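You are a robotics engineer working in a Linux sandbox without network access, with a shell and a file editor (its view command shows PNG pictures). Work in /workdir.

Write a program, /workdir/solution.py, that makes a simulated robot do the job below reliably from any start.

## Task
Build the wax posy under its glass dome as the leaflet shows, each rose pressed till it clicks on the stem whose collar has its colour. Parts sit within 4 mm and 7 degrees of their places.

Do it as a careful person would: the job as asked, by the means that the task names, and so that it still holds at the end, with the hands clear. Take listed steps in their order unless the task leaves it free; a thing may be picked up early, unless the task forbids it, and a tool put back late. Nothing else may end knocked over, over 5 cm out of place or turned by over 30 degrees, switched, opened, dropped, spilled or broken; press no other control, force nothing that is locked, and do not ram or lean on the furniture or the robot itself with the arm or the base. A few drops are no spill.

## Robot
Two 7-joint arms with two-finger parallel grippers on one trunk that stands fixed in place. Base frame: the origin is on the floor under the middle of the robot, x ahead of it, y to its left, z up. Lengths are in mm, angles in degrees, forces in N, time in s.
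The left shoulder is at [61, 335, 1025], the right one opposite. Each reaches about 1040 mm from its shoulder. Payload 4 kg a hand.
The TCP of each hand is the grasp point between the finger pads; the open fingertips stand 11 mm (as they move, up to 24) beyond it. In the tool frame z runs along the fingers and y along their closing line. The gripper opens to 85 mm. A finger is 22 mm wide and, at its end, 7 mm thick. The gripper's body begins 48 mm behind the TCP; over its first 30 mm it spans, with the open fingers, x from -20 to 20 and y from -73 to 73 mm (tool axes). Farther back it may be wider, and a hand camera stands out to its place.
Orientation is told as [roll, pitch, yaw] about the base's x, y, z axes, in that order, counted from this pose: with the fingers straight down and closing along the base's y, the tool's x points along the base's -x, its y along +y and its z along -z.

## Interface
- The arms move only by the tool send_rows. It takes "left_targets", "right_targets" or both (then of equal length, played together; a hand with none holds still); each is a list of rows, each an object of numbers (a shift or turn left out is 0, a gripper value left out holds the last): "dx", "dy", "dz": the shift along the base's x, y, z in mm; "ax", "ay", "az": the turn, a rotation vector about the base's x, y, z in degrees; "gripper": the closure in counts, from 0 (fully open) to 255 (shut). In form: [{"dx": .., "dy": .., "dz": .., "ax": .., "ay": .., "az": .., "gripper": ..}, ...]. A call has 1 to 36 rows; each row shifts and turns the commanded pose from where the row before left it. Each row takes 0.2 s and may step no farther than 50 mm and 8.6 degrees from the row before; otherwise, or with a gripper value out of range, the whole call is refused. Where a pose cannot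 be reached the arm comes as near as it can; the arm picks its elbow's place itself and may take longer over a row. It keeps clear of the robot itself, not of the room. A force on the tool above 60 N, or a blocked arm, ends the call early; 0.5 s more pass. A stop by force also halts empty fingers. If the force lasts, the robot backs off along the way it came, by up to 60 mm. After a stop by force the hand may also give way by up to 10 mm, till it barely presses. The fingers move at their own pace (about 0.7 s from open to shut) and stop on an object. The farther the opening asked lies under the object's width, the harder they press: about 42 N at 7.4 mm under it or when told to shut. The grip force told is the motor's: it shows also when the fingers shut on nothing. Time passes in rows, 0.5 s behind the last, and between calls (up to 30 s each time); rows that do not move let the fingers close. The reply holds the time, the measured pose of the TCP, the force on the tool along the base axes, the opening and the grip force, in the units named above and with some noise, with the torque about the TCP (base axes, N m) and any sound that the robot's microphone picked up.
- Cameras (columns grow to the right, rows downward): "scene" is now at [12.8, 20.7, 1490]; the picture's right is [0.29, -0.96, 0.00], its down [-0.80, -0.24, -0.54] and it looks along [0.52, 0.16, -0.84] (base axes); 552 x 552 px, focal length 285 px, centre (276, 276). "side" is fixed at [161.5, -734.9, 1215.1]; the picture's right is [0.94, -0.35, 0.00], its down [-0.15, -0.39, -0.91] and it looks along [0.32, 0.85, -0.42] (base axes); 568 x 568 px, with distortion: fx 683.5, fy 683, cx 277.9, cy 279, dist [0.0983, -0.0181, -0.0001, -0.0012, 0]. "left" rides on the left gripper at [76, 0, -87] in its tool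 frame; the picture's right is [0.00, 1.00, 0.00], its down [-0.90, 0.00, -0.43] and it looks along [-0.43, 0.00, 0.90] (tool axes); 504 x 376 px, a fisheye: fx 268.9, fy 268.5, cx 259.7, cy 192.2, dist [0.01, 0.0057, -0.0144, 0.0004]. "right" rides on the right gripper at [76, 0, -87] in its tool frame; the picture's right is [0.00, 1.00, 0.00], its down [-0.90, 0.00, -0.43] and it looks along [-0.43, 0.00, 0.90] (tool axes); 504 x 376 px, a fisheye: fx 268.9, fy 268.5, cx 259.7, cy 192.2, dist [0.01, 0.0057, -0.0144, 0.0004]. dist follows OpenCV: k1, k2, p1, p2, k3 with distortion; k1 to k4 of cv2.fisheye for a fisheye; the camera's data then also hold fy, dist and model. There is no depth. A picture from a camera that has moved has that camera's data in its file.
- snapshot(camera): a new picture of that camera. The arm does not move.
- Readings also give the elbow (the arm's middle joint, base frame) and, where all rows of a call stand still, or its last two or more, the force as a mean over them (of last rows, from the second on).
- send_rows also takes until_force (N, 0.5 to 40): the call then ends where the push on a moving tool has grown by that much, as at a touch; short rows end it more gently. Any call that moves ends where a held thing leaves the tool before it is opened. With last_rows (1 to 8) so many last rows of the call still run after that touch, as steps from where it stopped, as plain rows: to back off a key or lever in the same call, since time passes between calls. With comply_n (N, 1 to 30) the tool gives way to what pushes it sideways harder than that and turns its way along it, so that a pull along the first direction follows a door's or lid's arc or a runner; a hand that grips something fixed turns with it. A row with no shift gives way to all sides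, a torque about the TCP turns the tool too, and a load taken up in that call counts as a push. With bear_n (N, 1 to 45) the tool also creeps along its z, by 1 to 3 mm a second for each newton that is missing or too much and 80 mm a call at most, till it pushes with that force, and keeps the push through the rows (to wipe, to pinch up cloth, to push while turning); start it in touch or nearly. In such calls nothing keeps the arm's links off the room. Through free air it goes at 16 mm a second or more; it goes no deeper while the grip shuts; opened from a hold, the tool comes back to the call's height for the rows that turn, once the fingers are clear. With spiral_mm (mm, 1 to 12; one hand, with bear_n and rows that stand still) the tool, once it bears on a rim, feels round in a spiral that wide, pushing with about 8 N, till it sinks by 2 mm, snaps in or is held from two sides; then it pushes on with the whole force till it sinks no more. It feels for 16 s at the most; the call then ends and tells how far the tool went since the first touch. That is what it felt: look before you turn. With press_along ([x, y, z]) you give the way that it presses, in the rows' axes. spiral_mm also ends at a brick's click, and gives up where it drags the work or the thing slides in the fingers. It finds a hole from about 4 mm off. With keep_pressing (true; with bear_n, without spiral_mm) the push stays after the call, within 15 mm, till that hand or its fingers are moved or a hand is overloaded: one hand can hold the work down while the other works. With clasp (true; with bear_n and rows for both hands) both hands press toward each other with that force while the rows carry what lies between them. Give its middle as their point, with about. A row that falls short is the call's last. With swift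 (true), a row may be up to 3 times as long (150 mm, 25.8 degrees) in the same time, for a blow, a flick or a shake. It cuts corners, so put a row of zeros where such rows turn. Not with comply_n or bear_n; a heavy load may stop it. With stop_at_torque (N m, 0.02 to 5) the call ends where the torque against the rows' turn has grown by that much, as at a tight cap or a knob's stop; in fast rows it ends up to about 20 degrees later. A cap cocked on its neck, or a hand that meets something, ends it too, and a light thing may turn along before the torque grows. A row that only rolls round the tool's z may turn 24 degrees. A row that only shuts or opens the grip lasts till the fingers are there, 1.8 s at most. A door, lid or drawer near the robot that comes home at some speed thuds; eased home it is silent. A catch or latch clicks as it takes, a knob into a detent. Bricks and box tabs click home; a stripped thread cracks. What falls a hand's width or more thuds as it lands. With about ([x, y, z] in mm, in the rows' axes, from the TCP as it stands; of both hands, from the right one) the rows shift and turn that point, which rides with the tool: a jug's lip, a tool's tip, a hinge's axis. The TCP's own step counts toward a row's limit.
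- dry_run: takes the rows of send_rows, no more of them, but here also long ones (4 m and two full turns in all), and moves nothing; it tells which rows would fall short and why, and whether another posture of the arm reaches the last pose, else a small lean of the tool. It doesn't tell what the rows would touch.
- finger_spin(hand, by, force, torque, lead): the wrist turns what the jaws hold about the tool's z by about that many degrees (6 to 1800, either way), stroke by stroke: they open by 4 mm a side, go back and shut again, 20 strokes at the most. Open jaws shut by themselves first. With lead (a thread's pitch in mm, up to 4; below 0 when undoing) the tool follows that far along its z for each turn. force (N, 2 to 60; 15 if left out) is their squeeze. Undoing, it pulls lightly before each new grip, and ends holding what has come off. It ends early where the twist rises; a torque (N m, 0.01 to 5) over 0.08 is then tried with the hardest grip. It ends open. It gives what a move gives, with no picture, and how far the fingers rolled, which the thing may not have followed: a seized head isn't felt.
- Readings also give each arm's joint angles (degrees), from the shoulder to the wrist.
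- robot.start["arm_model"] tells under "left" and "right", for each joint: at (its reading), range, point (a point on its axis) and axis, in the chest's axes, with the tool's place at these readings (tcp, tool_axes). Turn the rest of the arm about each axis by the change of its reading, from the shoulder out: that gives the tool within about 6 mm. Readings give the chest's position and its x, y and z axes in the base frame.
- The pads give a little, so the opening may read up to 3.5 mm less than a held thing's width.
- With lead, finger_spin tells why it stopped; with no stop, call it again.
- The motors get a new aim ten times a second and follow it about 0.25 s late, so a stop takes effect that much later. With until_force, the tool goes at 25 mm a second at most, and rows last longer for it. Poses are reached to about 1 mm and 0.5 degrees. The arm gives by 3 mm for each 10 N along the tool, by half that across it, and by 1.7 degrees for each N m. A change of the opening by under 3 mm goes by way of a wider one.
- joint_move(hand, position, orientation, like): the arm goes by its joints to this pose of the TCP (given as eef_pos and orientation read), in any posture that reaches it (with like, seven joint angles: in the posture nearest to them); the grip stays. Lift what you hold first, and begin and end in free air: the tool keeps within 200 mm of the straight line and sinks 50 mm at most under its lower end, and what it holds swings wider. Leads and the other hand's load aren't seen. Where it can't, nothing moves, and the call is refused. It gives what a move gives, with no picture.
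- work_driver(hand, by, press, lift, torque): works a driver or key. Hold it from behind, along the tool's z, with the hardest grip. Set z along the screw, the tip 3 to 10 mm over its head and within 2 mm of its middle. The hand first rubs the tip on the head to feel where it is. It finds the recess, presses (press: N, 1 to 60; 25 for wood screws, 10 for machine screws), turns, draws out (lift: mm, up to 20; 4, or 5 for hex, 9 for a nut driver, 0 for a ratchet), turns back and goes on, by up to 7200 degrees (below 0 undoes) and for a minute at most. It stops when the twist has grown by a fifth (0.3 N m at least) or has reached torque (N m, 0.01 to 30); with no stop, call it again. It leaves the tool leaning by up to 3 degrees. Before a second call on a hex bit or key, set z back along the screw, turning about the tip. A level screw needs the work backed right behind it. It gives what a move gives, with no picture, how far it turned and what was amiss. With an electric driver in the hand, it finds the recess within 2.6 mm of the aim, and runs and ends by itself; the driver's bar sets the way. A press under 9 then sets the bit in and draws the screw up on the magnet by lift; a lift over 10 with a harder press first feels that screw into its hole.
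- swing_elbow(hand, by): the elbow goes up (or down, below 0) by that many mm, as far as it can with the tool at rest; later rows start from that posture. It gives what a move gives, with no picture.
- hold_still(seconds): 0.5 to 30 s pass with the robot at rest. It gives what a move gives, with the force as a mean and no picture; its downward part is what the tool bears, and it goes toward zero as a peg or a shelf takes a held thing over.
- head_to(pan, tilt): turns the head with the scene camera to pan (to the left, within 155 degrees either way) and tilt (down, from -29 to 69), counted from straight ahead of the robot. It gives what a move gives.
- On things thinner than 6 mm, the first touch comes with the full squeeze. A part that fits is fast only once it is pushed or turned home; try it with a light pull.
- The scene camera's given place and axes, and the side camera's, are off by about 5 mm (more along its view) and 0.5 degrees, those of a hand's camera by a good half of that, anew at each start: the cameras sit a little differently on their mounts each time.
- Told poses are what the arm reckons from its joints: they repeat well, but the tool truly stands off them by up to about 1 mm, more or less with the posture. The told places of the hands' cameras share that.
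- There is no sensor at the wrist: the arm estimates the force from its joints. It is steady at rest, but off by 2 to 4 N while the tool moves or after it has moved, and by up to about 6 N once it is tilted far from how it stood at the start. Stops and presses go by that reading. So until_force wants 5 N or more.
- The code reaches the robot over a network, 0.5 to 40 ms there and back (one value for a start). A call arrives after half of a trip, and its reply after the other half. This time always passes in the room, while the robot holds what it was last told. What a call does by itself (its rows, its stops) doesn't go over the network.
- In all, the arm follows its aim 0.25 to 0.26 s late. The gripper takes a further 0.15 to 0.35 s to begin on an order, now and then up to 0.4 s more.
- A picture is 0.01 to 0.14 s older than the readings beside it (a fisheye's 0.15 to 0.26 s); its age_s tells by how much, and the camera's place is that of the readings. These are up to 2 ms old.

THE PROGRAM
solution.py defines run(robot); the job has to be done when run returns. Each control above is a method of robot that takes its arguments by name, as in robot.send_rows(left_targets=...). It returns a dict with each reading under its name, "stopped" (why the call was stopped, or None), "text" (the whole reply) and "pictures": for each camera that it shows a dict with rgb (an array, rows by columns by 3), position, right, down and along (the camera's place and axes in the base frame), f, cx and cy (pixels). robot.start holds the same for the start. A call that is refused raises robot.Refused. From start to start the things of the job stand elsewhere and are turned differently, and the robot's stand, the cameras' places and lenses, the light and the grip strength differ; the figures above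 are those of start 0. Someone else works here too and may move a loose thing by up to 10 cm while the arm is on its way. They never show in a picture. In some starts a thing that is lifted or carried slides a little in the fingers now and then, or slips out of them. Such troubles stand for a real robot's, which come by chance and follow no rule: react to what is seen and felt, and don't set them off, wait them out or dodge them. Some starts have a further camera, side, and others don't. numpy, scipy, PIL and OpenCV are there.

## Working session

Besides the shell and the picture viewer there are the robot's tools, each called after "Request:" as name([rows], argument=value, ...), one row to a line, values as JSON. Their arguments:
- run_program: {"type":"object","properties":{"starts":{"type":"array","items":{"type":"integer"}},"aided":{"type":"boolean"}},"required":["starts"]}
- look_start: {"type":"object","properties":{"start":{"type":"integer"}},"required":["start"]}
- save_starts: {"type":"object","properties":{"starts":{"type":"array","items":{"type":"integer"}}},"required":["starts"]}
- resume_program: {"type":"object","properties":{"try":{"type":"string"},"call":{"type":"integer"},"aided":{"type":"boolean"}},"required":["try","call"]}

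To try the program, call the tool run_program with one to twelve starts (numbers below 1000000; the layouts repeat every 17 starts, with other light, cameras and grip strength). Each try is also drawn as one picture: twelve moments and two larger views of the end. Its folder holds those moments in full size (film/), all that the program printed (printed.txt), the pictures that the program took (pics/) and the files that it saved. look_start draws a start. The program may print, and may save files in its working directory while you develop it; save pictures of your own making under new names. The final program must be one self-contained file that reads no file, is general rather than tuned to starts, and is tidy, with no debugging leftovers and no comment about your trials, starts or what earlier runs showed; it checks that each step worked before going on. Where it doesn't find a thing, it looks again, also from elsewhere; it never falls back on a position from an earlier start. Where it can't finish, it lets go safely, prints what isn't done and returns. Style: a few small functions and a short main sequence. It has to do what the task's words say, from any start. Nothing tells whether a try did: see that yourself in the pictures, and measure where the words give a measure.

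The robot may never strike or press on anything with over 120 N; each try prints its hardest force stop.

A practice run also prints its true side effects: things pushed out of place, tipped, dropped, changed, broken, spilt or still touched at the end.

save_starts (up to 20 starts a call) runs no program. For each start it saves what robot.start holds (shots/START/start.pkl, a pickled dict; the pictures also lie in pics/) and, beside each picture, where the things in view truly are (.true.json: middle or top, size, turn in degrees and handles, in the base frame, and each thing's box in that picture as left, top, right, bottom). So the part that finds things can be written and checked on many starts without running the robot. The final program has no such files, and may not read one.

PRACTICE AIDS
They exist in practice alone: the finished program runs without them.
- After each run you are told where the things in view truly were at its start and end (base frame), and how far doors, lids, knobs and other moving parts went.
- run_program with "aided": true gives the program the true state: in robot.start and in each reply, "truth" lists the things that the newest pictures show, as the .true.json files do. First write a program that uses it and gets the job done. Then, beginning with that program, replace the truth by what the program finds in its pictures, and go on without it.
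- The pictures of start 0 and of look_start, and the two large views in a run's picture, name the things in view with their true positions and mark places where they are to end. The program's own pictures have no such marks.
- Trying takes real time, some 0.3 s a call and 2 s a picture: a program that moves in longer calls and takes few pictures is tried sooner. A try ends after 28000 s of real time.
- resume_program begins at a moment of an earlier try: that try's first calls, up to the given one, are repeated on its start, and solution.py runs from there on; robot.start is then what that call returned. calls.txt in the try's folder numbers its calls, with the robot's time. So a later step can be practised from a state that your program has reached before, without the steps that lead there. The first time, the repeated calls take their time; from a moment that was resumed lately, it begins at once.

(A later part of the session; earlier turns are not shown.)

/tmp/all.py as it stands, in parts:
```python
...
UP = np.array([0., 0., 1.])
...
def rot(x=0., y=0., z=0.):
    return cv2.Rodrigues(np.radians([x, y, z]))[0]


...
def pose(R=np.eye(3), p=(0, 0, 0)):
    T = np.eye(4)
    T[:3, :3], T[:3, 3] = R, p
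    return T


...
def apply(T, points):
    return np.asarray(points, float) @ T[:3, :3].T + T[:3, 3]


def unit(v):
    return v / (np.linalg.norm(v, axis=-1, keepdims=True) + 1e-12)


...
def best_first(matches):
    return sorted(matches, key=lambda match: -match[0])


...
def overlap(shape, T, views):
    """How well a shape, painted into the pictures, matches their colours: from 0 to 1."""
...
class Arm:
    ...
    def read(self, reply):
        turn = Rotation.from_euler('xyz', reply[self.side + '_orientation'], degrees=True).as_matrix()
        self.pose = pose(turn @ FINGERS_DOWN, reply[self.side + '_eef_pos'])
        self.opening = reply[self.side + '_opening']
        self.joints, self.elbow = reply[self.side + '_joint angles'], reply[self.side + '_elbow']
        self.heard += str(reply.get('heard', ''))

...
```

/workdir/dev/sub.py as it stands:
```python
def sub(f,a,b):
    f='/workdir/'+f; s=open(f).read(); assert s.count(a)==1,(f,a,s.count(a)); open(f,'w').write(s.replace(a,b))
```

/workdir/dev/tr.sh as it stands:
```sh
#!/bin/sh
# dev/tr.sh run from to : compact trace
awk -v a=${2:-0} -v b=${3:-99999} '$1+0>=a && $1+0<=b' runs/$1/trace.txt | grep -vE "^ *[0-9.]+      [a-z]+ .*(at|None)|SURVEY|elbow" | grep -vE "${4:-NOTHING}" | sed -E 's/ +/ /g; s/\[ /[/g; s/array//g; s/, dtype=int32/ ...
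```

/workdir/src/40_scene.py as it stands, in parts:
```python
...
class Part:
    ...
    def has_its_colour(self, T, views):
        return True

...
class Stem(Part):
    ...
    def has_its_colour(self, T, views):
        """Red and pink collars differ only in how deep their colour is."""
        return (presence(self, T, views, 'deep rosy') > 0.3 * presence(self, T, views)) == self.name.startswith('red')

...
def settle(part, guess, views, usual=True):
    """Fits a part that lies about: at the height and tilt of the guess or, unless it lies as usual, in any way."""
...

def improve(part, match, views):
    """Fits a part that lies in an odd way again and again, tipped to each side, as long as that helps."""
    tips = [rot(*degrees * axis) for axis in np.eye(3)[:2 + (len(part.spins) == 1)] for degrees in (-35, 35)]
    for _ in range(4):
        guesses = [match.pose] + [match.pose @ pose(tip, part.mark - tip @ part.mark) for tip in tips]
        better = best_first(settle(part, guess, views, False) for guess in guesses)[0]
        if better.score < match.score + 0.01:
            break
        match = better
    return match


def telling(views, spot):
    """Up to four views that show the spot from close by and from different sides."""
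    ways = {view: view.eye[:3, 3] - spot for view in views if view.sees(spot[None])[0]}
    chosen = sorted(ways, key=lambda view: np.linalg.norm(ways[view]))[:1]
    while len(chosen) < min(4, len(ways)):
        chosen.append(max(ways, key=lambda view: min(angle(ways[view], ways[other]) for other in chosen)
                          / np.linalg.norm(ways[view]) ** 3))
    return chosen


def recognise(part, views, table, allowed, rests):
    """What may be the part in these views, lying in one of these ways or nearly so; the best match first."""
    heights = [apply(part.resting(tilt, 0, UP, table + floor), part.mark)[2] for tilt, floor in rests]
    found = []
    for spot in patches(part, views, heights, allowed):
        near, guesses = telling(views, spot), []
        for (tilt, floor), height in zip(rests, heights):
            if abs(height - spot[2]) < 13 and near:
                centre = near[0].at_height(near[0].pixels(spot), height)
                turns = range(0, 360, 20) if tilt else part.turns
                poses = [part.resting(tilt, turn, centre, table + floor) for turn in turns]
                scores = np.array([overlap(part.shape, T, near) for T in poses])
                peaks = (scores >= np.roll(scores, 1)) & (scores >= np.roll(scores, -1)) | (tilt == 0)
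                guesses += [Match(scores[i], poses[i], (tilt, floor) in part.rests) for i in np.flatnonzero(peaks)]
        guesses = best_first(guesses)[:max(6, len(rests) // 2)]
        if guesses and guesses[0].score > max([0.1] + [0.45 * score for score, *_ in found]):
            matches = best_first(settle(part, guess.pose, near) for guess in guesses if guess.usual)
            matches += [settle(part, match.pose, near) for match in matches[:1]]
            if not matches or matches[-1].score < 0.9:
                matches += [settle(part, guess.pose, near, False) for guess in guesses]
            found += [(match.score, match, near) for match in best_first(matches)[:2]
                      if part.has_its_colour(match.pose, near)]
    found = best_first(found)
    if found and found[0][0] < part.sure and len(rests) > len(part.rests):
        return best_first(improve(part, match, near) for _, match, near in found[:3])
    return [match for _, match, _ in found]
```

```bash
cd /workdir; python3 - <<'E'
exec(open('/workdir/dev/sub.py').read())
s=open('src/40_scene.py').read(); a=s.index('def improve('); b=s.index('def telling(')
s=s[:a]+'''def improve(part, match, views):
    """Tries a part that lies in an odd way rolled and tipped in all ways, for as long as that helps."""
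    middle = part.corners.mean(0)
    for _ in range(3):
        centre, across = apply(match.pose, middle), unit(np.cross(match.pose[:3, 2] + [1e-3, 0, 0], UP))
        turns = [rot(*tip * across) @ match.pose[:3, :3] @ rot(z=roll) for tip in (0, -20, 20, -40, 40)
                 for roll in range(0, 360, 30 * len(part.spins))]
        guesses = [pose(R, centre - R @ middle + up * UP) for R in turns for up in (0, -5, 5)]
        guesses = best_first((overlap(part.shape, T, views), T) for T in guesses)[:8]
        better = best_first(settle(part, T, views, False) for _, T in guesses)[0]
        if better.score < match.score + 0.01:
            break
        match = better
    return match


'''+s[b:]
s=s.replace("return best_first(improve(part, match, near) for _, match, near in found[:3])","return best_first(improve(part, match, near) for _, match, near in found[:2])")
s=s.replace("for match in best_first(matches)[:2]\n                      if part.has_its_colour(match.pose, near)]","for match in best_first(matches)[:1]\n                      if part.has_its_colour(match.pose, near)]")
open('src/40_scene.py','w').write(s)
E
python3 dev/t25.py
```

```text
20_start1 18 leaf  | 0.72 0 [-3.6  1.1  5.7] tilt 110/75 yaw 164/-17 x.z -0.22 | 0.72 0 [-3.2  0.8  3.7] tilt 110/75 yaw 165/-17 x.z -0.34 15s
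20_start7 52 leaf  | 0.65 0 [ 0.2 -2.2  0.3] tilt 88/80 yaw 167/155 x.z 0.56 | 0.65 0 [ 0.7 -2.3 -0.9] tilt 79/80 yaw 159/155 x.z 0.57 15s
20_start7 16 leaf  | 0.93 1 [-0.1 -0.5  1. ] tilt 73/73 yaw 117/116 x.z 0.00 | 0.64 0 [-0.1 -0.4  1.1] tilt 71/73 yaw 116/116 x.z 0.04 2s
20_start7 19 leaf  | 0.90 1 [-1.6 -0.6  1. ] tilt 73/73 yaw 114/114 x.z -0.00 | 0.75 0 [-2.1 -0.4  1.8] tilt 72/73 yaw 114/114 x.z 0.02 2s
20_start7 22 leaf  | 0.88 0 [ 0.5 -0.2  0.3] tilt 80/81 yaw 12/12 x.z 0.70 | 0.87 0 [ 0.6 -0.2  0. ] tilt 81/81 yaw 13/12 x.z 0.69 9s
20_start7 44 leaf  | 0.94 1 [-1.1  0.3  1. ] tilt 73/73 yaw 88/88 x.z -0.00 | 0.70 0 [-0.8  0.3  0.4] tilt 71/73 yaw 89/88 x.z -0.00 2s
20_start7 47 leaf  | 0.79 0 [-0.2  1.1 -0.3] tilt 81/80 yaw 18/18 x.z 0.63 | 0.78 0 [-0.2  1.1 -0.3] tilt 81/80 yaw 18/18 x.z 0.63 11s
20_start7 82 leaf  | 0.81 0 [ 0.5 -0.7 -0.5] tilt 80/80 yaw 18/18 x.z 0.72 | 0.80 0 [ 0.4 -0.6 -0.5] tilt 80/80 yaw 18/18 x.z 0.69 13s
20_start7 86 leaf  | 0.80 0 [ 0.3 -0.5  0.2] tilt 80/80 yaw 17/18 x.z 0.70 | 0.79 0 [ 0.6 -0.5 -0.5] tilt 81/80 yaw 19/18 x.z 0.67 10s
```

```bash
cd /workdir; W=200 dev/tr.sh 017_start8 985 1020 "look"; echo; W=200 dev/tr.sh 017_start8 1115 1146 "look"; echo; W=200 dev/tr.sh 018_start9 1380 1410 "look"; echo;  W=200 dev/tr.sh 020_start8 960 1000 "look"; grep -h "of 8 " runs/02*/trace.txt | sed -E 's/ +/ /g' | cut -c1-150
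```

```text
 985.8 still True score 0.89/0.84 moved [-0.3 0.8 0. ] at [405.6 151.3 755.9] tilt 84 ERR [-0.4 1.3 -1.1] tt 81 yaw 67.0
 988.7 still True score 0.88/0.84 moved [0.1 0.3 0. ] at [405.6 151.5 755.9] tilt 84 ERR [-0.4 1.5 -1.1] tt 81 yaw 67.0
 992.5 take True opening 38.9 F [0.2, -0.3, 2.4]
1001.4 refresh holder share 0.18 presence 0.84 moved [0. 0. 0.] at [502.8 58.4 764.2] tilt 1 yaw 3 ERR [2.8 7.4 -9.8] tt 0 yaw -88.0
1001.4 refresh yellow stem share 0.55 presence 0.83 moved [0.4 -0.4 -0.6] at [488.2 33.1 775.1] tilt 7 ERR [1.2 8.1 -9.9] tt 0 yaw -96.0
1001.4 hold share 0.80 moved [1.9 -0.4 0.3] [0.7 -1.2 -0.6] at [483.3 36.9 864.2] tilt 2 ERR [0.3 -0.1 0.2] tt 4 yaw 49.0
1003.5 refresh holder share 0.22 presence 0.83 moved [0. 0. 0.] at [502.8 58.4 764.2] tilt 1 yaw 3 ERR [2.8 7.4 -9.8] tt 0 yaw -88.0
1003.5 refresh yellow stem share 0.62 presence 0.87 moved [0. 0. 0.1] at [487.9 33.6 775.8] tilt 6 ERR [0.9 8.6 -9.2] tt 0 yaw -96.0
1012.5 feel left -6.5 of 8 xy [-0.3 2.5] F [0.0, 2.3, 6.1]
1017.0 MISHAP the yellow rose is no longer held send<grip<insert (([488.2, 22.6, 830.2, -270.3, 27. , 0.7]), ([27, 40, 2, 98, -45, 38, -80]))

1122.5 still True score 0.75/0.73 moved [-0.3 -1.5 -0. ] at [478.1 49. 801.2] tilt 5 ERR [-0.9 -3. 3.2] tt 19 yaw 56.0
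1125.4 still True score 0.78/0.73 moved [-1.2 -1.8 -0. ] at [476.8 47.2 801.2] tilt 5 ERR [-2.2 -4.8 3.2] tt 19 yaw 56.0
1129.4 take True opening 36.1 F [0.9, -0.2, 6.5]
1134.3 refresh holder share 0.15 presence 0.81 moved [0. 0. 0.] at [502.8 58.4 764.2] tilt 1 yaw 3 ERR [6.8 6.4 -14.8] tt 7 yaw -99.0
1134.3 refresh yellow stem share 0.46 presence 0.93 moved [0.2 -0.2 0.1] at [489.1 32. 775.9] tilt 3 ERR [9.1 3. -16.1] tt 9 yaw -113.0
1134.3 hold share 0.36 moved [0. 0. 0.] [0. 0. 0.] at [485.3 35.2 865.8] tilt 0 ERR [-4.7 -4.8 6.8] tt 36 yaw 37.0
1136.4 refresh holder share 0.23 presence 0.84 moved [0. 0. 0.] at [502.8 58.4 764.2] tilt 1 yaw 3 ERR [6.8 6.4 -14.8] tt 7 yaw -98.0
1136.4 refresh yellow stem share 0.55 presence 0.96 moved [0.3 0.2 0.5] at [490.3 32.7 776.4] tilt 1 ERR [10.3 3.7 -15.6] tt 9 yaw -113.0
1145.2 MISHAP the yellow rose is no longer held send<feel_down<insert (([488.8, 26.9, 823.4, 29.9, 9.3, -17.4]), ([30, 43, -24, 95, 49, 50, 66]))

1381.2 still True score 0.87/0.87 moved [-0.1 -0.3 0. ] at [434.9 208.4 754.6] tilt 60 ERR [-1.1 1.4 0.6] tt 57 yaw 95.0
1385.0 take True opening 38.8 F [1.2, -1.5, 0.8]
1393.1 refresh holder share 0.49 presence 0.53 moved [0.5 0.6 0.2] at [549.2 51. 773.8] tilt 0 yaw -2 ERR [0.2 1. -0.2] tt 0 yaw 31.0
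1393.1 refresh white stem share 0.54 presence 0.59 moved [-0. -0.1 -0. ] at [549.2 50.6 812.3] tilt 1 ERR [0.2 0.6 0.3] tt 0 yaw 61.0
1393.1 hold share 0.68 moved [0.3 -0.2 2.7] [0.4 -17. -0. ] at [548.2 55.5 926.4] tilt 17 ERR [-1.8 3.5 -0.6] tt 10 yaw 71.0
1395.8 refresh holder share 0.43 presence 0.43 moved [-0.2 0.4 -0.2] at [549. 51.4 773.6] tilt 0 yaw 0 ERR [0. 1.4 -0.4] tt 0 yaw 31.0
1395.8 refresh white stem share 0.54 presence 0.68 moved [-0.1 -0. 0. ] at [549.1 51.1 812.1] tilt 0 ERR [0.1 1.1 0.1] tt 0 yaw 61.0
1395.8 hold share 0.69 moved [-0.6 0.1 0.8] [0.4 1. -0. ] at [549.3 51.5 929.3] tilt 1 ERR [-2.7 3.5 -2.7] tt 15 yaw 72.0
1397.9 refresh holder share 0.44 presence 0.51 moved [-0. -0.1 -0.4] at [549. 51.3 773.2] tilt 0 yaw 4 ERR [-0. 1.3 -0.8] tt 0 yaw 31.0
1397.9 refresh white stem share 0.59 presence 0.71 moved [-0.2 -0.1 -0. ] at [549. 51.1 811.7] tilt 0 ERR [-0. 1.1 -0.3] tt 0 yaw 61.0
1405.9 feel left -4.1 of 8 xy [0.6 -1.3] steps [2.5 2.3 2.7 2.2 2.4 0.8 0.6 0.4] Fz [3 5 8]
1409.3 MISHAP the white rose is no longer held send<grip<insert (([549.7, 50.5, 895.9, -254.9, 3.5, 2.6]), ([42, 49, 16, 58, -17, 74, -101]))

 960.3 still True score 0.92/0.97 moved [1.3 -0.6 0. ] at [325.9 -202.9 757.7] tilt 0 ERR [0.9 0.1 0.7] tt 0 yaw 9.0
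 963.2 still True score 0.91/0.97 moved [-0.1 -0.3 0. ] at [325.8 -203.2 757.7] tilt 0 ERR [0.8 -0.2 0.7] tt 0 yaw 9.0
 966.8 take True opening 38.9 F [-0.6, -0.9, 1.0]
 974.3 refresh holder share 0.57 presence 0.63 moved [0.1 -0.2 -0.4] at [499.4 50.7 773. ] tilt 0 yaw 2 ERR [0.4 -0.3 -1. ] tt 0 yaw -88.0
 974.3 refresh red stem share 0.18 presence 0.00 moved [0. 0. 0.] at [484. 75.2 790.5] tilt 1 ERR [-0. 0.2 -0.5] tt 0 yaw 109.0
 974.3 hold share 0.87 moved [0.7 0. -0.9] [-0.4 0.8 0.2] at [484.9 74.5 888.2] tilt 1 ERR [0.9 -1.5 1.2] tt 1 yaw -51.0
 976.4 refresh holder share 0.53 presence 0.66 moved [-0.3 -0.1 1.3] at [499. 50.7 774.3] tilt 0 yaw 4 ERR [0. -0.3 0.3] tt 0 yaw -88.0
 976.4 refresh red stem share 0.22 presence 0.28 moved [0. 0. 0.] at [482.9 74.6 791.8] tilt 1 ERR [-1.1 -0.4 0.8] tt 0 yaw 109.0
 981.6 feel left 7.9 of 8 xy [-0.1 0.5] steps [1.6 0.8 0.1 0.3] Fz [5 7 10]
 984.2 refresh holder share 0.54 presence 0.62 moved [-0.4 -0.1 -1.2] at [498.6 50.6 773.1] tilt 0 yaw 3 ERR [-0.4 -0.4 -0.9] tt 0 yaw -88.0
 984.2 refresh red stem share 0.38 presence 0.00 moved [0.1 0.2 0.2] at [483.9 76.6 790.7] tilt 4 ERR [-0.1 1.6 -0.3] tt 0 yaw 108.0
 984.2 hold share 0.88 moved [-0.2 0.6 -0.2] [-0.4 1.2 0.3] at [482.7 74.2 889.2] tilt 1 ERR [0.7 -1.8 1.2] tt 1 yaw -51.0
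 986.3 refresh holder share 0.53 presence 0.69 moved [0.4 0.3 0.2] at [499. 50.9 773.3] tilt 0 yaw 3 ERR [-0. -0.1 -0.7] tt 0 yaw -88.0
 986.3 refresh red stem share 0.30 presence 0.06 moved [-0.1 -0.2 -0.2] at [483.6 75.5 790.6] tilt 1 ERR [-0.4 0.5 -0.4] tt 0 yaw 108.0
 990.8 reply {'heard': 'snap'}
 991.5 feel left 2.2 of 8 xy [0.3 -0.1] snap steps [2.3 2.1 1.9 2. ] Fz [1 1 4]
 994.5 refresh red rose share 0.75 presence 0.64 moved [-0.2 -1.8 0.9] at [484. 73.4 827.8] tilt 2 ERR [-0. -0.6 -0.2] tt 2 yaw -51.0
 994.5 PLAN 16 pink rose right direct cost 0.2 [539.5 -277.1 778.1 -240. 17.3 10. ] open 51 lean 20 cpu 0.2
 584.1 feel left 0.4 of 8 xy [-0.1 -0.2] snap steps [2.9 2.5 2. 2.3 1.4] Fz [0 0 2]
 616.0 feel left 2.3 of 8 xy [ 0.4 -0.4] snap steps [1.7 3.4 2.1 1.6] Fz [0 0 0]
 647.6 feel left 0.9 of 8 xy [0.2 0.1] snap steps [2.7 2.5 2.3 2.1 1. ] Fz [0 1 3]
 677.9 feel left 1.9 of 8 xy [ 0.8 -0.1] snap steps [3.5 1.8 2.3 1.5 0.7] Fz [1 1 5]
 680.4 feel left 1.9 of 8 xy [ 0.5 -0.8] snap steps [2.7 2.4 2.2 1.8] Fz [0 0 2]
 711.7 feel left 0.5 of 8 xy [-0.4 0.3] snap steps [2.7 2.7 2.3 1.5 0.7] Fz [0 1 3]
 750.7 feel left 2.2 of 8 xy [-0.6 0.2] snap steps [2.3 2.2 2.1 1.3] Fz [0 2 4]
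 781.2 feel left 1.3 of 8 xy [-0.9 -0.3] snap steps [3.1 2. 2.9 1.4] Fz [0 0 2]
 950.3 feel left 0.2 of 8 xy [-0.5 -0.3] snap steps [2.3 2. 3.8 1.4 1.1] Fz [2 3 4]
 981.6 feel left 7.9 of 8 xy [-0.1 0.5] steps [1.6 0.8 0.1 0.3] Fz [ 5 7 10]
 991.5 feel left 2.2 of 8 xy [ 0.3 -0.1] snap steps [2.3 2.1 1.9 2. ] Fz [1 1 4]
1023.6 feel left 0.8 of 8 xy [0.5 0.1] snap steps [2.8 2.7 2.5 1. 1.2] Fz [2 4 7]
1055.4 feel left 1.0 of 8 xy [-0.4 1.2] snap steps [1.9 3.2 2.2 2.4] Fz [0 1 4]
```

```bash
cd /workdir; wc -l src/*.py; cat src/10_geometry.py src/15_shapes.py
```

```text
   90 src/10_geometry.py
   95 src/15_shapes.py
  209 src/20_vision.py
  121 src/30_arm.py
  253 src/40_scene.py
  102 src/45_map.py
  217 src/50_plan.py
  343 src/60_job.py
 1430 total
"""Builds the wax posy: holder, leaves, stems, roses and dome, in the leaflet's order.

Lengths are in mm, angles in degrees, poses are 4x4 matrices in the base frame.
"""
from collections import namedtuple
from functools import cache, cached_property
from heapq import merge
from itertools import chain, islice, product
from operator import itemgetter

import cv2
import numpy as np
from scipy.spatial.transform import Rotation
from scipy.stats import siegelslopes

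# ---------------------------------------------------------------- the kit, as the leaflet shows it

# For each colour: the stem's length and the heading of its socket seen from above (None is the middle one).
STEMS = {'yellow': (42, 240), 'red': (55, 120), 'pink': (68, 0), 'white': (97, None)}
SLOTS = (60, 180, 300)
SOCKET_CIRCLE, SLOT_CIRCLE = 29.1, 32.1
WAX = {'yellow': 'yellow', 'red': 'rosy', 'pink': 'rosy', 'white': 'white'}

# ---------------------------------------------------------------- geometry

UP = np.array([0., 0., 1.])
FINGERS_DOWN = np.diag([-1., 1., -1.])


def rot(x=0., y=0., z=0.):
    return cv2.Rodrigues(np.radians([x, y, z]))[0]


def rotvec(R):
    return Rotation.from_matrix(R).as_rotvec(degrees=True)


def pose(R=np.eye(3), p=(0, 0, 0)):
    T = np.eye(4)
    T[:3, :3], T[:3, 3] = R, p
    return T


def inverse(T):
    return pose(T[:3, :3].T, -T[:3, :3].T @ T[:3, 3])


def moved(T, shift):
    return pose(T[:3, :3], T[:3, 3] + shift)


def apply(T, points):
    return np.asarray(points, float) @ T[:3, :3].T + T[:3, 3]


def unit(v):
    return v / (np.linalg.norm(v, axis=-1, keepdims=True) + 1e-12)


def angle(a, b):
    return np.degrees(np.arccos(np.clip(unit(a) @ unit(b), -1, 1)))


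def heading(v):
    return np.degrees(np.arctan2(v[1], v[0]))


def toward(degrees):
    return np.array([np.cos(np.radians(degrees)), np.sin(np.radians(degrees)), 0.])


def wrap(degrees, period=360):
    return (degrees + period / 2) % period - period / 2


def swing(a, b):
    """The shortest rotation that takes direction a to direction b."""
    axis = np.cross(a, b)
    return rot(*(unit(axis) if np.linalg.norm(axis) > 1e-9 else np.array([1., 0, 0])) * angle(a, b))


def hand_turn(yaw, pitch=0.):
    """Orientation of a hand; a positive pitch leans it away from its camera."""
    return rot(z=yaw) @ rot(y=pitch) @ FINGERS_DOWN


def best_first(matches):
    return sorted(matches, key=lambda match: -match[0])


# ---------------------------------------------------------------- shapes
# A shape is a list of convex pieces. A part's origin is the middle of its foot and z is its upright axis.

Piece = namedtuple('Piece', 'colour corners rough', defaults=[1])


def box(x, y, z):
    return np.array([(a, b, c) for a in x for b in y for c in z], float)


def lathe(*profile, count=48):
    """Points on circles given as (radius, height)."""
    circle = np.array([toward(a) for a in np.linspace(0, 360, count, endpoint=False)])
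    return np.vstack([radius * circle + z * UP for radius, z in profile])


def mirrored(points, axis):
    return points * (1 - 2 * np.eye(3)[axis])


def fingertip(opening):
    return np.sqrt(57.5 ** 2 - (opening / 2 - 5.6) ** 2) - 33


def finger_boxes(opening):
    """Lower and upper corners, in the tool's frame, of boxes that hold the fingers, their links and the palm."""
    y, z = opening / 2, fingertip(opening)
    one = np.array([[(-11, y, z - 38), (11, y + 7, z)], [(-8, y + 7, z - 38), (8, y + 14, z - 6)],
                    [(-19.5, y + 2, z - 66), (19.5, y + 32, z - 33)],
                    [(-19.5, min(y, 12), -100), (19.5, 60 + 0.15 * opening, z - 50)]])
    return np.vstack([one, np.sort(mirrored(one, 1), axis=1), [[(-20, -38, -100), (20, 38, -46)]]])


PAD_EDGE = np.array([(11, 0, z) for z in np.linspace(-37.7, -10, 6)] + [(0, 0, 0)]
                    + [(5.6, 0, -5.4) + 5.4 * toward(a)[[0, 2, 1]] for a in range(0, 91, 15)])
PAD_FACE = np.vstack([PAD_EDGE, mirrored(PAD_EDGE, 0)])


def pad_shape(view):
    """The dark rubber and the light edge of both finger pads."""
    at = np.array([0, view.opening / 2 + 0.15, fingertip(view.opening)])
    one = [Piece('rubber', np.vstack([PAD_FACE, PAD_FACE + [0, 1.35, 0]]) + at),
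           Piece('steel', box([11], [1.35, 6.6], [-37.7, -18]) + at)]
    return one + [Piece(piece.colour, mirrored(piece.corners, 1)) for piece in one]


def holder_shape(seated):
    shape = [Piece('green', lathe((46, 5 * seated), (46, 5), count=72)),
             Piece('green', lathe((8, 5), (8, 32), count=24)), Piece('hole', lathe((2.6, 29.9), count=24))]
    for turn in (0, 120, 240):
        socket, slot = SOCKET_CIRCLE * toward(turn), pose(rot(z=turn + 60), SLOT_CIRCLE * toward(turn + 60))
        shape += [Piece('green', lathe((6.3, 5), (6.3, 19.2), count=24) + socket),
                  Piece('hole', lathe((2.6, 17.9), count=24) + socket),
                  Piece('green', apply(slot, box([-5.9, 5.9], [-9.5, 9.5], [5, 16.7]))),
                  Piece('hole', apply(slot, box([-3.5, 3.5], [-7.4, 7.4], [17])))]
    return shape


def leaf_shape():
    """The blade bends toward +y."""
    edge = np.array([(8.4, -0.6, 22), (10.1, -0.3, 26), (11.5, 1.1, 30), (11.8, 2.9, 34), (10.9, 5.2, 38),
                     (8.7, 7.9, 41.5), (5.5, 11.2, 44.5), (0, 14.9, 47.4)])
    rib = edge * [0, 1, 1] - edge[:, :1] * [0, 0.25, 0]
    return [Piece('green', box([-6, 6], [-2.1, 2.1], [0, 13])),
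            Piece('green', box([-7.6, 7.6], [-2.7, 2.7], [12.7, 22.3])),
            Piece('green', np.vstack([edge, mirrored(edge, 0), rib]))]


def stem_shape(colour, length, sunk=0):
    shape = [Piece('shaft', lathe((1.8, 0), *((2.4, z) for z in np.linspace(1, length - 17, 6)), count=16)),
             Piece(WAX[colour], lathe((2.4, -18.8), (4.9, -14.8), (4.9, -8), count=24) + length * UP),
             Piece('shaft', lathe((2.4, length - 8), (2.4, length - 1), (1.8, length), count=16))]
    return shape + [Piece('cover', lathe((7, 0), (7, sunk), count=16))] * (sunk > 0)


def rose_shape(colour):
    return [Piece('green', lathe((5.8, 0), (7.7, 10), count=24)),
            Piece(WAX[colour], lathe((7.7, 10), (15, 15), (17.9, 20), (19.3, 25), (17.6, 29), (9, 33.5)), 3)]


def rest_shape(width, length, upright, places):
    return [Piece('wood', box([-width / 2, width / 2], [-length / 2, length / 2], [7, 10])),
            *(Piece('cover', upright + [x, y, 0]) for x, y in places)]


REST_SHAPES = [rest_shape(109, 109, lathe((2, 18), count=6), [(x, y) for x in (-35, 35) for y in (-35, 35)]),
               rest_shape(38, 159, lathe((6.3, 24), count=12), [(0, y) for y in (-60, -20, 20, 60)]),
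               rest_shape(38, 139, box([-6, 6], [-9.5, 9.5], [21]), [(0, y) for y in (-48, 0, 48)])]
BASE_SHAPE = [Piece('walnut', lathe((71.7, 2.2), (71.7, 9), (63.5, 18), (52, 27), count=96))]
DOME_SHAPE = [Piece('yellow', lathe((10.7, 171), (10.7, 181.5), (8.5, 183.5), count=24)),
              Piece('yellow', lathe((11.9, 159), (6, 162), count=24)),
              Piece('gilt', lathe((58.7, 1), (58.7, 6), count=72)), Piece('within gilt', lathe((54.5, 3.5), count=72)),
              Piece('glass', lathe((58, 0), (58, 125), (45, 148), (20, 160), count=36))]
```

```bash
cd /workdir; cat src/20_vision.py src/30_arm.py
```

```text
# ---------------------------------------------------------------- pictures

# Lower and upper limits of hue, saturation and brightness, from log ratios to the table's colour.
COLOURS = {
    'table': ((-180, 0, -0.9), (180, 0.1, 0.5)),
    'white': ((-75, 0.11, -0.6), (-20, 0.36, 1)),
    'green': ((-150, 0.2, -2.4), (-88, 3, 1)),
    'shaft': ((-150, 0.25, -2.4), (-68, 3, 0.1)),
    'leaf': ((-130, 0.52, -0.8), (-95, 3, 1)),
    'vivid': ((-135, 0.55, -2.4), (-90, 3, 1)),
    'yellow': ((-87, 0.68, -1.6), (-61, 4, 1)),
    'wood': ((-64, 0.38, -0.6), (-46, 0.8, 1)),
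    'walnut': ((-50, 0.26, -2.2), (-20, 1.2, -0.2)),
    'pink': ((-14, 0.3, -2), (25, 0.9, 1)),
    'red': ((-15, 0.85, -3), (15, 4, 0)),
    'rosy': ((-17, 0.3, -3), (25, 4, 1)),
    'deep rosy': ((-17, 0.74, -3), (25, 4, 1)),
    'cover': ((0, 9, 0), (0, 9, 0)),
}
# Edges that are told by how red, green and blue change from the inside to the outside.
CONTRASTS = {'hole': (.6, .6, .6), 'rubber': (.6, .6, .6), 'steel': (-.6, -.6, -.6), 'shaft': (.8, .2, .5),
             'gilt': (-.5, -.5, 1), 'within gilt': (.5, .5, -1)}


def table_colour(rgb):
    """The table is the bluest bright surface in view."""
    bright = rgb[rgb[..., 1] > 60]
    blueness = bright[:, 2] / (bright[:, 0] + 1)
    return np.median(bright[blueness > np.percentile(blueness, 90)], axis=0)


class View:
    """A picture of a hand's camera, with the hand's pose and a mask for each colour."""

    def __init__(self, arm, picture):
        self.arm, self.hand, self.opening = arm, arm.pose, arm.opening
        axes = Rotation.from_matrix(np.c_[picture['right'], picture['down'], picture['along']]).as_matrix()
        self.told = inverse(self.hand) @ pose(axes, picture['position'])
        self.focal = np.array([picture['f'], picture['fy']])
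        self.centre = np.array([picture['cx'], picture['cy']])
        self.bend = np.r_[picture['dist'][::-1], 1]
        self.rgb = picture['rgb'].astype(np.float32)
        smooth = cv2.GaussianBlur(self.rgb, (0, 0), 0.8) + 4
        if arm.table_colour is None:
            arm.table_colour = table_colour(smooth)
        log = np.log(smooth / arm.table_colour).astype(np.float32)
        red, blue = log[..., 0] - log[..., 1], log[..., 2] - log[..., 1]
        tones = np.dstack([np.degrees(np.arctan2(blue, red)), np.hypot(red, blue), log[..., 1]])
        self.masks = {name: cv2.inRange(tones, *np.float64(limits)) // 255 for name, limits in COLOURS.items()}
        height, width = self.rgb.shape[:2]
        coarse = np.dstack(np.meshgrid(np.arange(2, width, 4), np.arange(2, height, 4)))
        self.free = cv2.resize(np.uint8(self.sees(self.eye[:3, 3] + 500 * self.rays(coarse))), (width, height))

    @property
    def eye(self):
        return self.hand @ self.arm.mount @ self.told

    def pixels(self, points):
        local = apply(inverse(self.eye), points)
        side = np.linalg.norm(local[..., :2], axis=-1, keepdims=True) + 1e-9
        off = np.arctan2(side, local[..., 2:])
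        return self.centre + self.focal * local[..., :2] / side * off * np.polyval(self.bend, np.minimum(off, 1.3) ** 2)

    def rays(self, pixels):
        flat = (np.asarray(pixels, float) - self.centre) / self.focal
        off = bent = np.linalg.norm(flat, axis=-1, keepdims=True) + 1e-9
        for _ in range(4):
            off = bent / np.polyval(self.bend, off ** 2)
        return np.concatenate([flat / bent * np.sin(off), np.cos(off)], -1) @ self.eye[:3, :3].T

    def at_height(self, pixels, z):
        rays = self.rays(pixels)
        return self.eye[:3, 3] + rays * (z - self.eye[2, 3]) / np.minimum(rays[..., 2:], -1e-3)

    def sees(self, points):
        """Which points lie in the picture and not behind the gripper."""
        pixels = self.pixels(points)
        free = (pixels > 4).all(-1) & (pixels < np.array(self.rgb.shape[1::-1]) - 5).all(-1)
        free &= np.linalg.norm((pixels - self.centre) / self.focal, axis=-1) < 1
        start = (self.arm.mount @ self.told)[:3, 3]
        way = apply(inverse(self.hand), points) - start + 1e-9
        for low, high in finger_boxes(self.opening):
            a, b = (low - start) / way, (high - start) / way
            enters = np.minimum(a, b).max(-1)
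            free &= (enters > np.maximum(a, b).min(-1)) | (enters > 0.985)
        return free

    def discount(self, corners):
        """Keeps the dull green of the thing with these corners from being taken for a leaf or a stem."""
        area = cv2.fillConvexPoly(np.zeros_like(self.free), cv2.convexHull(np.int32(self.pixels(corners))), 1)
        for colour in ('green', 'shaft'):
            self.masks[colour] &= self.masks['vivid'] | 1 - cv2.dilate(area, np.ones((5, 5)))

    def sample(self, image, pixels):
        flat = pixels.reshape(-1, pixels.shape[-2], 2).astype(np.float32)
        values = cv2.remap(np.float32(image), flat, None, cv2.INTER_LINEAR, borderMode=cv2.BORDER_REPLICATE)
        return values.reshape(pixels.shape[:-1] + image.shape[2:])


# ---------------------------------------------------------------- fitting shapes to pictures

def outline(view, shape, T):
    """For each piece of a shape, the points on its outline that are in sight, and their normals in the picture."""
    hulls = []
    for piece in shape:
        pixels = view.pixels(apply(T, piece.corners))
        order = cv2.convexHull(pixels.astype(np.float32), returnPoints=False)[:, 0]
        order = np.r_[order, order[0]]
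        sides = np.diff(pixels[order], axis=0)
        hulls.append((piece, piece.corners[order], pixels[order], sides, unit(sides[:, ::-1] * [1, -1])))
    eye = apply(inverse(T), view.eye[:3, 3])
    for piece, corners, _, sides, normals in hulls:
        ends = np.r_[0, np.cumsum(np.linalg.norm(sides, axis=1))]
        steps = np.arange(0, ends[-1], max(1.5, ends[-1] / 160))[1:]
        points = np.stack([np.interp(steps, ends, corners[:, k]) for k in range(3)], -1)
        normals = normals[np.searchsorted(ends, steps) - 1]
        outside = view.pixels(apply(T, points)) + 1.2 * normals
        keep = view.sees(apply(T, points)) | (piece.colour in ('rubber', 'steel'))
        for other, _, pixels, _, faces in hulls:
            if other is not piece and other.colour in COLOURS and piece.colour in COLOURS:
                before = np.linalg.norm(points - eye, axis=1) < np.linalg.norm(other.corners.mean(0) - eye) - 3
                beside = (outside @ faces.T - (pixels[:-1] * faces).sum(1)).max(1) > 0
                keep &= beside | before & (other.colour != piece.colour)
        if keep.any() and piece.colour not in ('cover', 'glass'):
            yield piece, points[keep], normals[keep]


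def find_edges(view, colour, pixels, normals, reach):
    """How far out along each normal the picture shows the edge, and how clearly."""
    steps = np.arange(-reach - 3, reach + 3.1, 0.5)
    lines = pixels[:, None] + steps[:, None] * normals[:, None]
    profile = view.sample(view.rgb, lines)
    change = (profile[:, 2:] + profile[:, 1:-1] - profile[:, :-2] - np.roll(profile, 1, 1)[:, :-2])[:, 1:]
    change, steps = change[:, 2:-2], steps[4:-3] - 0.25
    if colour in CONTRASTS:
        slope, gate = np.maximum(0, change @ CONTRASTS[colour]), 1
    else:
        inside = view.sample(view.masks[colour], lines)
        slope = np.linalg.norm(change, axis=2)
        gate = (inside[:, :-7] + inside[:, 1:-6]) * (2 - inside[:, 6:-1] - inside[:, 7:]) / 4
    strength = gate * slope / (slope + 25)
    peaks = (slope >= np.roll(slope, 1, 1)) & (slope > np.roll(slope, -1, 1))
    score = strength * peaks * np.exp(-0.5 * (steps / reach) ** 2)
    rows, best = np.arange(len(pixels)), score[:, 1:-1].argmax(1) + 1
    before, top, after = (slope[rows, best + k] for k in (-1, 0, 1))
    offset = steps[best] + 0.25 * np.clip((after - before) / (2 * top - before - after + 1e-6), -1, 1)
    return offset, np.where(score[rows, best] > 0.12, strength[rows, best], 0)


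def fit(shape, guess, views, spread, axes=None, reach=8, in_hand=False):
    """The pose near the guess at which a shape's outline lies on the edges in the pictures.

    The spread tells how far the guess may be off along and about the given axes, or else its own. With in_hand,
    poses count from the tool. Returns the pose and the share of the outline that was found.
    """
    def nudged(change):
        return axes @ pose(rot(*change[3:]), change[:3]) @ local

    axes, local = (guess, np.eye(4)) if axes is None else (axes, inverse(axes) @ guess)
    change, spread = np.zeros(6), np.asarray(spread, float) + 1e-4
    for reach in (reach, reach, (reach + 2) / 2, 3, 2, 2):
        T, slopes, offsets, weights = nudged(change), [np.zeros((0, 6))], [[]], [[]]
        for view in views:
            frame = view.hand if in_hand else np.eye(4)
            for piece, points, normals in outline(view, shape(view) if callable(shape) else shape, frame @ T):
                pixels = view.pixels(apply(frame @ T, points))
                offset, weight = find_edges(view, piece.colour, pixels, normals, round(reach) + piece.rough - 1)
                shifted = view.pixels([apply(frame @ nudged(change + d), points) for d in 0.01 * np.eye(6)])
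                slopes.append(100 * ((shifted - pixels) * normals).sum(-1).T / piece.rough)
                offsets.append(offset / piece.rough)
                weights.append(weight)
        slopes, offsets, weights = map(np.concatenate, (slopes, offsets, weights))
        step = np.zeros(6)
        for tolerance in np.geomspace(reach, max(0.5, reach / 5), 6):
            trust = weights / (1 + ((offsets - slopes @ step) / tolerance) ** 2) ** 2
            step = np.linalg.solve(slopes.T * trust @ slopes + np.diag(spread ** -2),
                                   slopes.T @ (trust * offsets) - change / spread ** 2)
        change += step
    found = (weights > 0) & (abs(offsets - slopes @ step) < 1)
    return nudged(change), found.sum() / max(len(found), 20)


def overlap(shape, T, views):
    """How well a shape, painted into the pictures, matches their colours: from 0 to 1."""
    pieces = [(piece.colour, apply(T, piece.corners)) for piece in shape if piece.colour in COLOURS]
    colours, scores = sorted({colour for colour, _ in pieces} - {'cover'}) + ['cover'], []
    for view in views:
        pieces.sort(key=lambda piece: -np.linalg.norm(piece[1].mean(0) - view.eye[:3, 3]))
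        hulls = [cv2.convexHull(view.pixels(corners).round().astype(np.int32)) for _, corners in pieces]
        painted = np.zeros(view.rgb.shape[:2], np.uint8)
        for (colour, _), hull in zip(pieces, hulls):
            cv2.fillConvexPoly(painted, hull, colours.index(colour) + 1)
        x, y, w, h = cv2.boundingRect(np.vstack(hulls))
        window = np.s_[max(y - 6, 0):max(y + h + 6, 0), max(x - 6, 0):max(x + w + 6, 0)]
        painted, free = painted[window], view.free[window] > 0
        if painted[free].any():
            near = (cv2.dilate(painted, np.ones((11, 11))) > 0) & free & (painted != len(colours))
            wanted = np.array([painted[near] == i for i in range(1, len(colours))])
            shown = np.array([view.masks[colour][window][near] > 0 for colour in colours[:-1]])
            scores.append((wanted & shown).any(0).sum() / max(1, (wanted | shown).any(0).sum()))
    return np.mean(scores) if scores else 0.


def calibrate(arm, views):
    """Corrects the camera's told place on the hand by where it sees the finger pads."""
    guesses = [pose(p=shift) for shift in ((0, 0, 0), (3, 0, 3), (-3, 0, -3), (0, 3, 0), (0, -3, 0))]
    fits = [fit(pad_shape, guess, views[:2], [3, 3, 3, .3, .3, .3], in_hand=True) for guess in guesses]
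    arm.mount = inverse(max(fits, key=lambda found: found[1])[0]) @ arm.mount
    arm.mount = inverse(fit(pad_shape, np.eye(4), views, [1, 1, 1, .3, .3, .3], reach=3, in_hand=True)[0]) @ arm.mount
# ---------------------------------------------------------------- arms

class Mishap(Exception):
    """A step did not go as planned."""


class Arm:
    """One arm. A hand's course is [x, y, z, yaw, lean x, lean y], with the yaw unwrapped as the wrist turns."""

    def __init__(self, robot, side):
        self.robot, self.side = robot, side
        self.sign = 1 if side == 'left' else -1
        self.shoulder = np.array([61., 335. * self.sign, 1025.])
        self.parking = pose(hand_turn(90 * self.sign), [390, 550 * self.sign, 1000])
        self.mount, self.table_colour = np.eye(4), None
        self.part, self.hold, self.held_at, self.heard = None, None, 0, ''
        self.read(robot.start)

    def read(self, reply):
        turn = Rotation.from_euler('xyz', reply[self.side + '_orientation'], degrees=True).as_matrix()
        self.pose = pose(turn @ FINGERS_DOWN, reply[self.side + '_eef_pos'])
        self.opening = reply[self.side + '_opening']
        self.joints, self.elbow = reply[self.side + '_joint angles'], reply[self.side + '_elbow']
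        self.heard += str(reply.get('heard', ''))

    def span(self, T):
        """From the shoulder to the wrist."""
        return T[:3, 3] - 310 * T[:3, 2] - self.shoulder

    def top_elbow(self, T):
        way, length = unit(self.span(T)), np.linalg.norm(self.span(T))
        along = (421 ** 2 - 314 ** 2 + length ** 2) / (2 * length)
        return self.shoulder + along * way + np.sqrt(max(0, 421 ** 2 - along ** 2)) * unit(UP - way[2] * way)

    def strain(self, T):
        """How near a pose brings the arm to its limits, to flipping a joint or to the other arm; over 1 is too near."""
        span, upper_arm = self.span(T), self.top_elbow(T) - self.shoulder
        roll = self.course(T)[3] - heading(span) - 180 * self.sign
        least_bend = angle(span, T[:3, 2]) - angle(span, span - upper_arm)
        across = -min(self.sign * T[1, 3], self.sign * (self.shoulder + span)[1])
        other_shoulder = np.linalg.norm(span + [0, 2 * self.shoulder[1], 0])
        return max(abs(np.linalg.norm(span) - 488) / 215, abs(roll) / 165, angle(span - upper_arm, T[:3, 2]) / 116,
                   1.2 - least_bend / 60, 1.2 - upper_arm[:2] @ unit(span[:2]) / 200,
                   across / 200 - 0.6, 2 - other_shoulder / 150)

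    def course(self, T, near=None):
        lean = swing(UP, -T[:3, 2])
        yaw = heading((lean.T @ T[:3, :3] @ FINGERS_DOWN)[:, 0])
        near = heading(self.span(T)) + 180 * self.sign if near is None else near
        return np.r_[T[:3, 3], near + wrap(yaw - near), rotvec(lean)[:2]]

    def path(self, start, targets, step, turn, least=1):
        """Poses on straight lines through the targets, turning the way that the wrist allows."""
        roll = self.joints[6] / 2 if start is self.pose else 0
        here, poses = self.course(start, heading(self.span(start)) + (180 - roll) * self.sign), []
        for target in targets:
            there = self.course(target, here[3] if abs(wrap(self.course(target)[3] - here[3])) < 10 else None)
            count = np.ceil(max(least, np.linalg.norm((there - here)[:3]) / step, np.linalg.norm((there - here)[3:]) / turn))
            poses += [pose(rot(*c[4:]) @ rot(z=c[3]) @ FINGERS_DOWN, c[:3]) for c in np.linspace(here, there, int(count) + 1)[1:]]
            here = there
        return poses

    def rows(self, poses):
        changes = [np.r_[b[:3, 3] - a[:3, 3], rotvec(b[:3, :3] @ a[:3, :3].T)] for a, b in zip([self.pose] + poses, poses)]
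        return [dict(zip(('dx', 'dy', 'dz', 'ax', 'ay', 'az'), map(float, change))) for change in changes]

    def reaches(self, targets):
        try:
            reply = self.robot.dry_run(**{self.side + '_targets': self.rows(self.path(self.pose, targets, 300, 40))})
        except self.robot.Refused:
            return False
        return 'every row is in reach' in reply['text']

    def send(self, rows):
        for i in range(0, len(rows), 36):
            reply = self.robot.send_rows(**{self.side + '_targets': rows[i:i + 36]})
            self.read(reply)
            if reply['stopped']:
                raise Mishap(f'the {self.side} arm was stopped: {reply["stopped"]}')
            if self.part and self.opening < max(2, self.held_at - 5):
                raise Mishap(f'the {self.part.name} is no longer held')

    def touch(self, target):
        """Goes gently to a pose close by, unless something is in the way; returns how far it stays from it."""
        rows = self.rows(self.path(self.pose, [target], 15, 3))
        self.read(self.robot.send_rows(**{self.side + '_targets': rows}, until_force=12))
        return np.linalg.norm((self.pose - target)[:3, 3])

    def go(self, *targets, step=40):
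        for target in targets:
            self.send(self.rows(self.path(self.pose, [target], step, step / 5)))
            if np.linalg.norm(self.pose[:3, 3] - target[:3, 3]) > 9 or np.linalg.norm(rotvec(self.pose[:3, :3].T @ target[:3, :3])) > 4:
                raise Mishap(f'the {self.side} arm fell short')

    def grip(self, opening):
        self.send([{'gripper': float(np.clip(255 * (1 - opening / 85), 0, 255))}])

    def rise(self, height):
        self.send(self.rows(self.path(self.pose, [moved(self.pose, max(0, height) * UP)], 20, 5)))

    def unwind(self):
        """If the wrist or the shoulder has flipped over, goes by the joints to the parking place."""
        _, shoulder, upper_arm, _, forearm, wrist, _ = self.joints
        if min(shoulder + 5, wrist, 120 - abs(upper_arm), 140 - abs(forearm)) < 0:
            self.rise(1010 - self.pose[2, 3])
            try:
                self.read(self.robot.joint_move(hand=self.side, position=list(self.parking[:3, 3]),
                                                orientation=[0, 0, 90 * self.sign], like=[-28, 14, 0, 101, 0, 65, 118]))
            except self.robot.Refused:
                print(f'The {self.side} arm goes on in an awkward posture.')

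    def raise_elbow(self):
        sag = self.top_elbow(self.pose)[2] - self.elbow[2]
        if sag > 40:
            self.read(self.robot.swing_elbow(hand=self.side, by=float(sag)))

    def look(self):
        self.send([{}] * 2)
        return View(self, self.robot.snapshot(camera=self.side)['pictures'][self.side])
```

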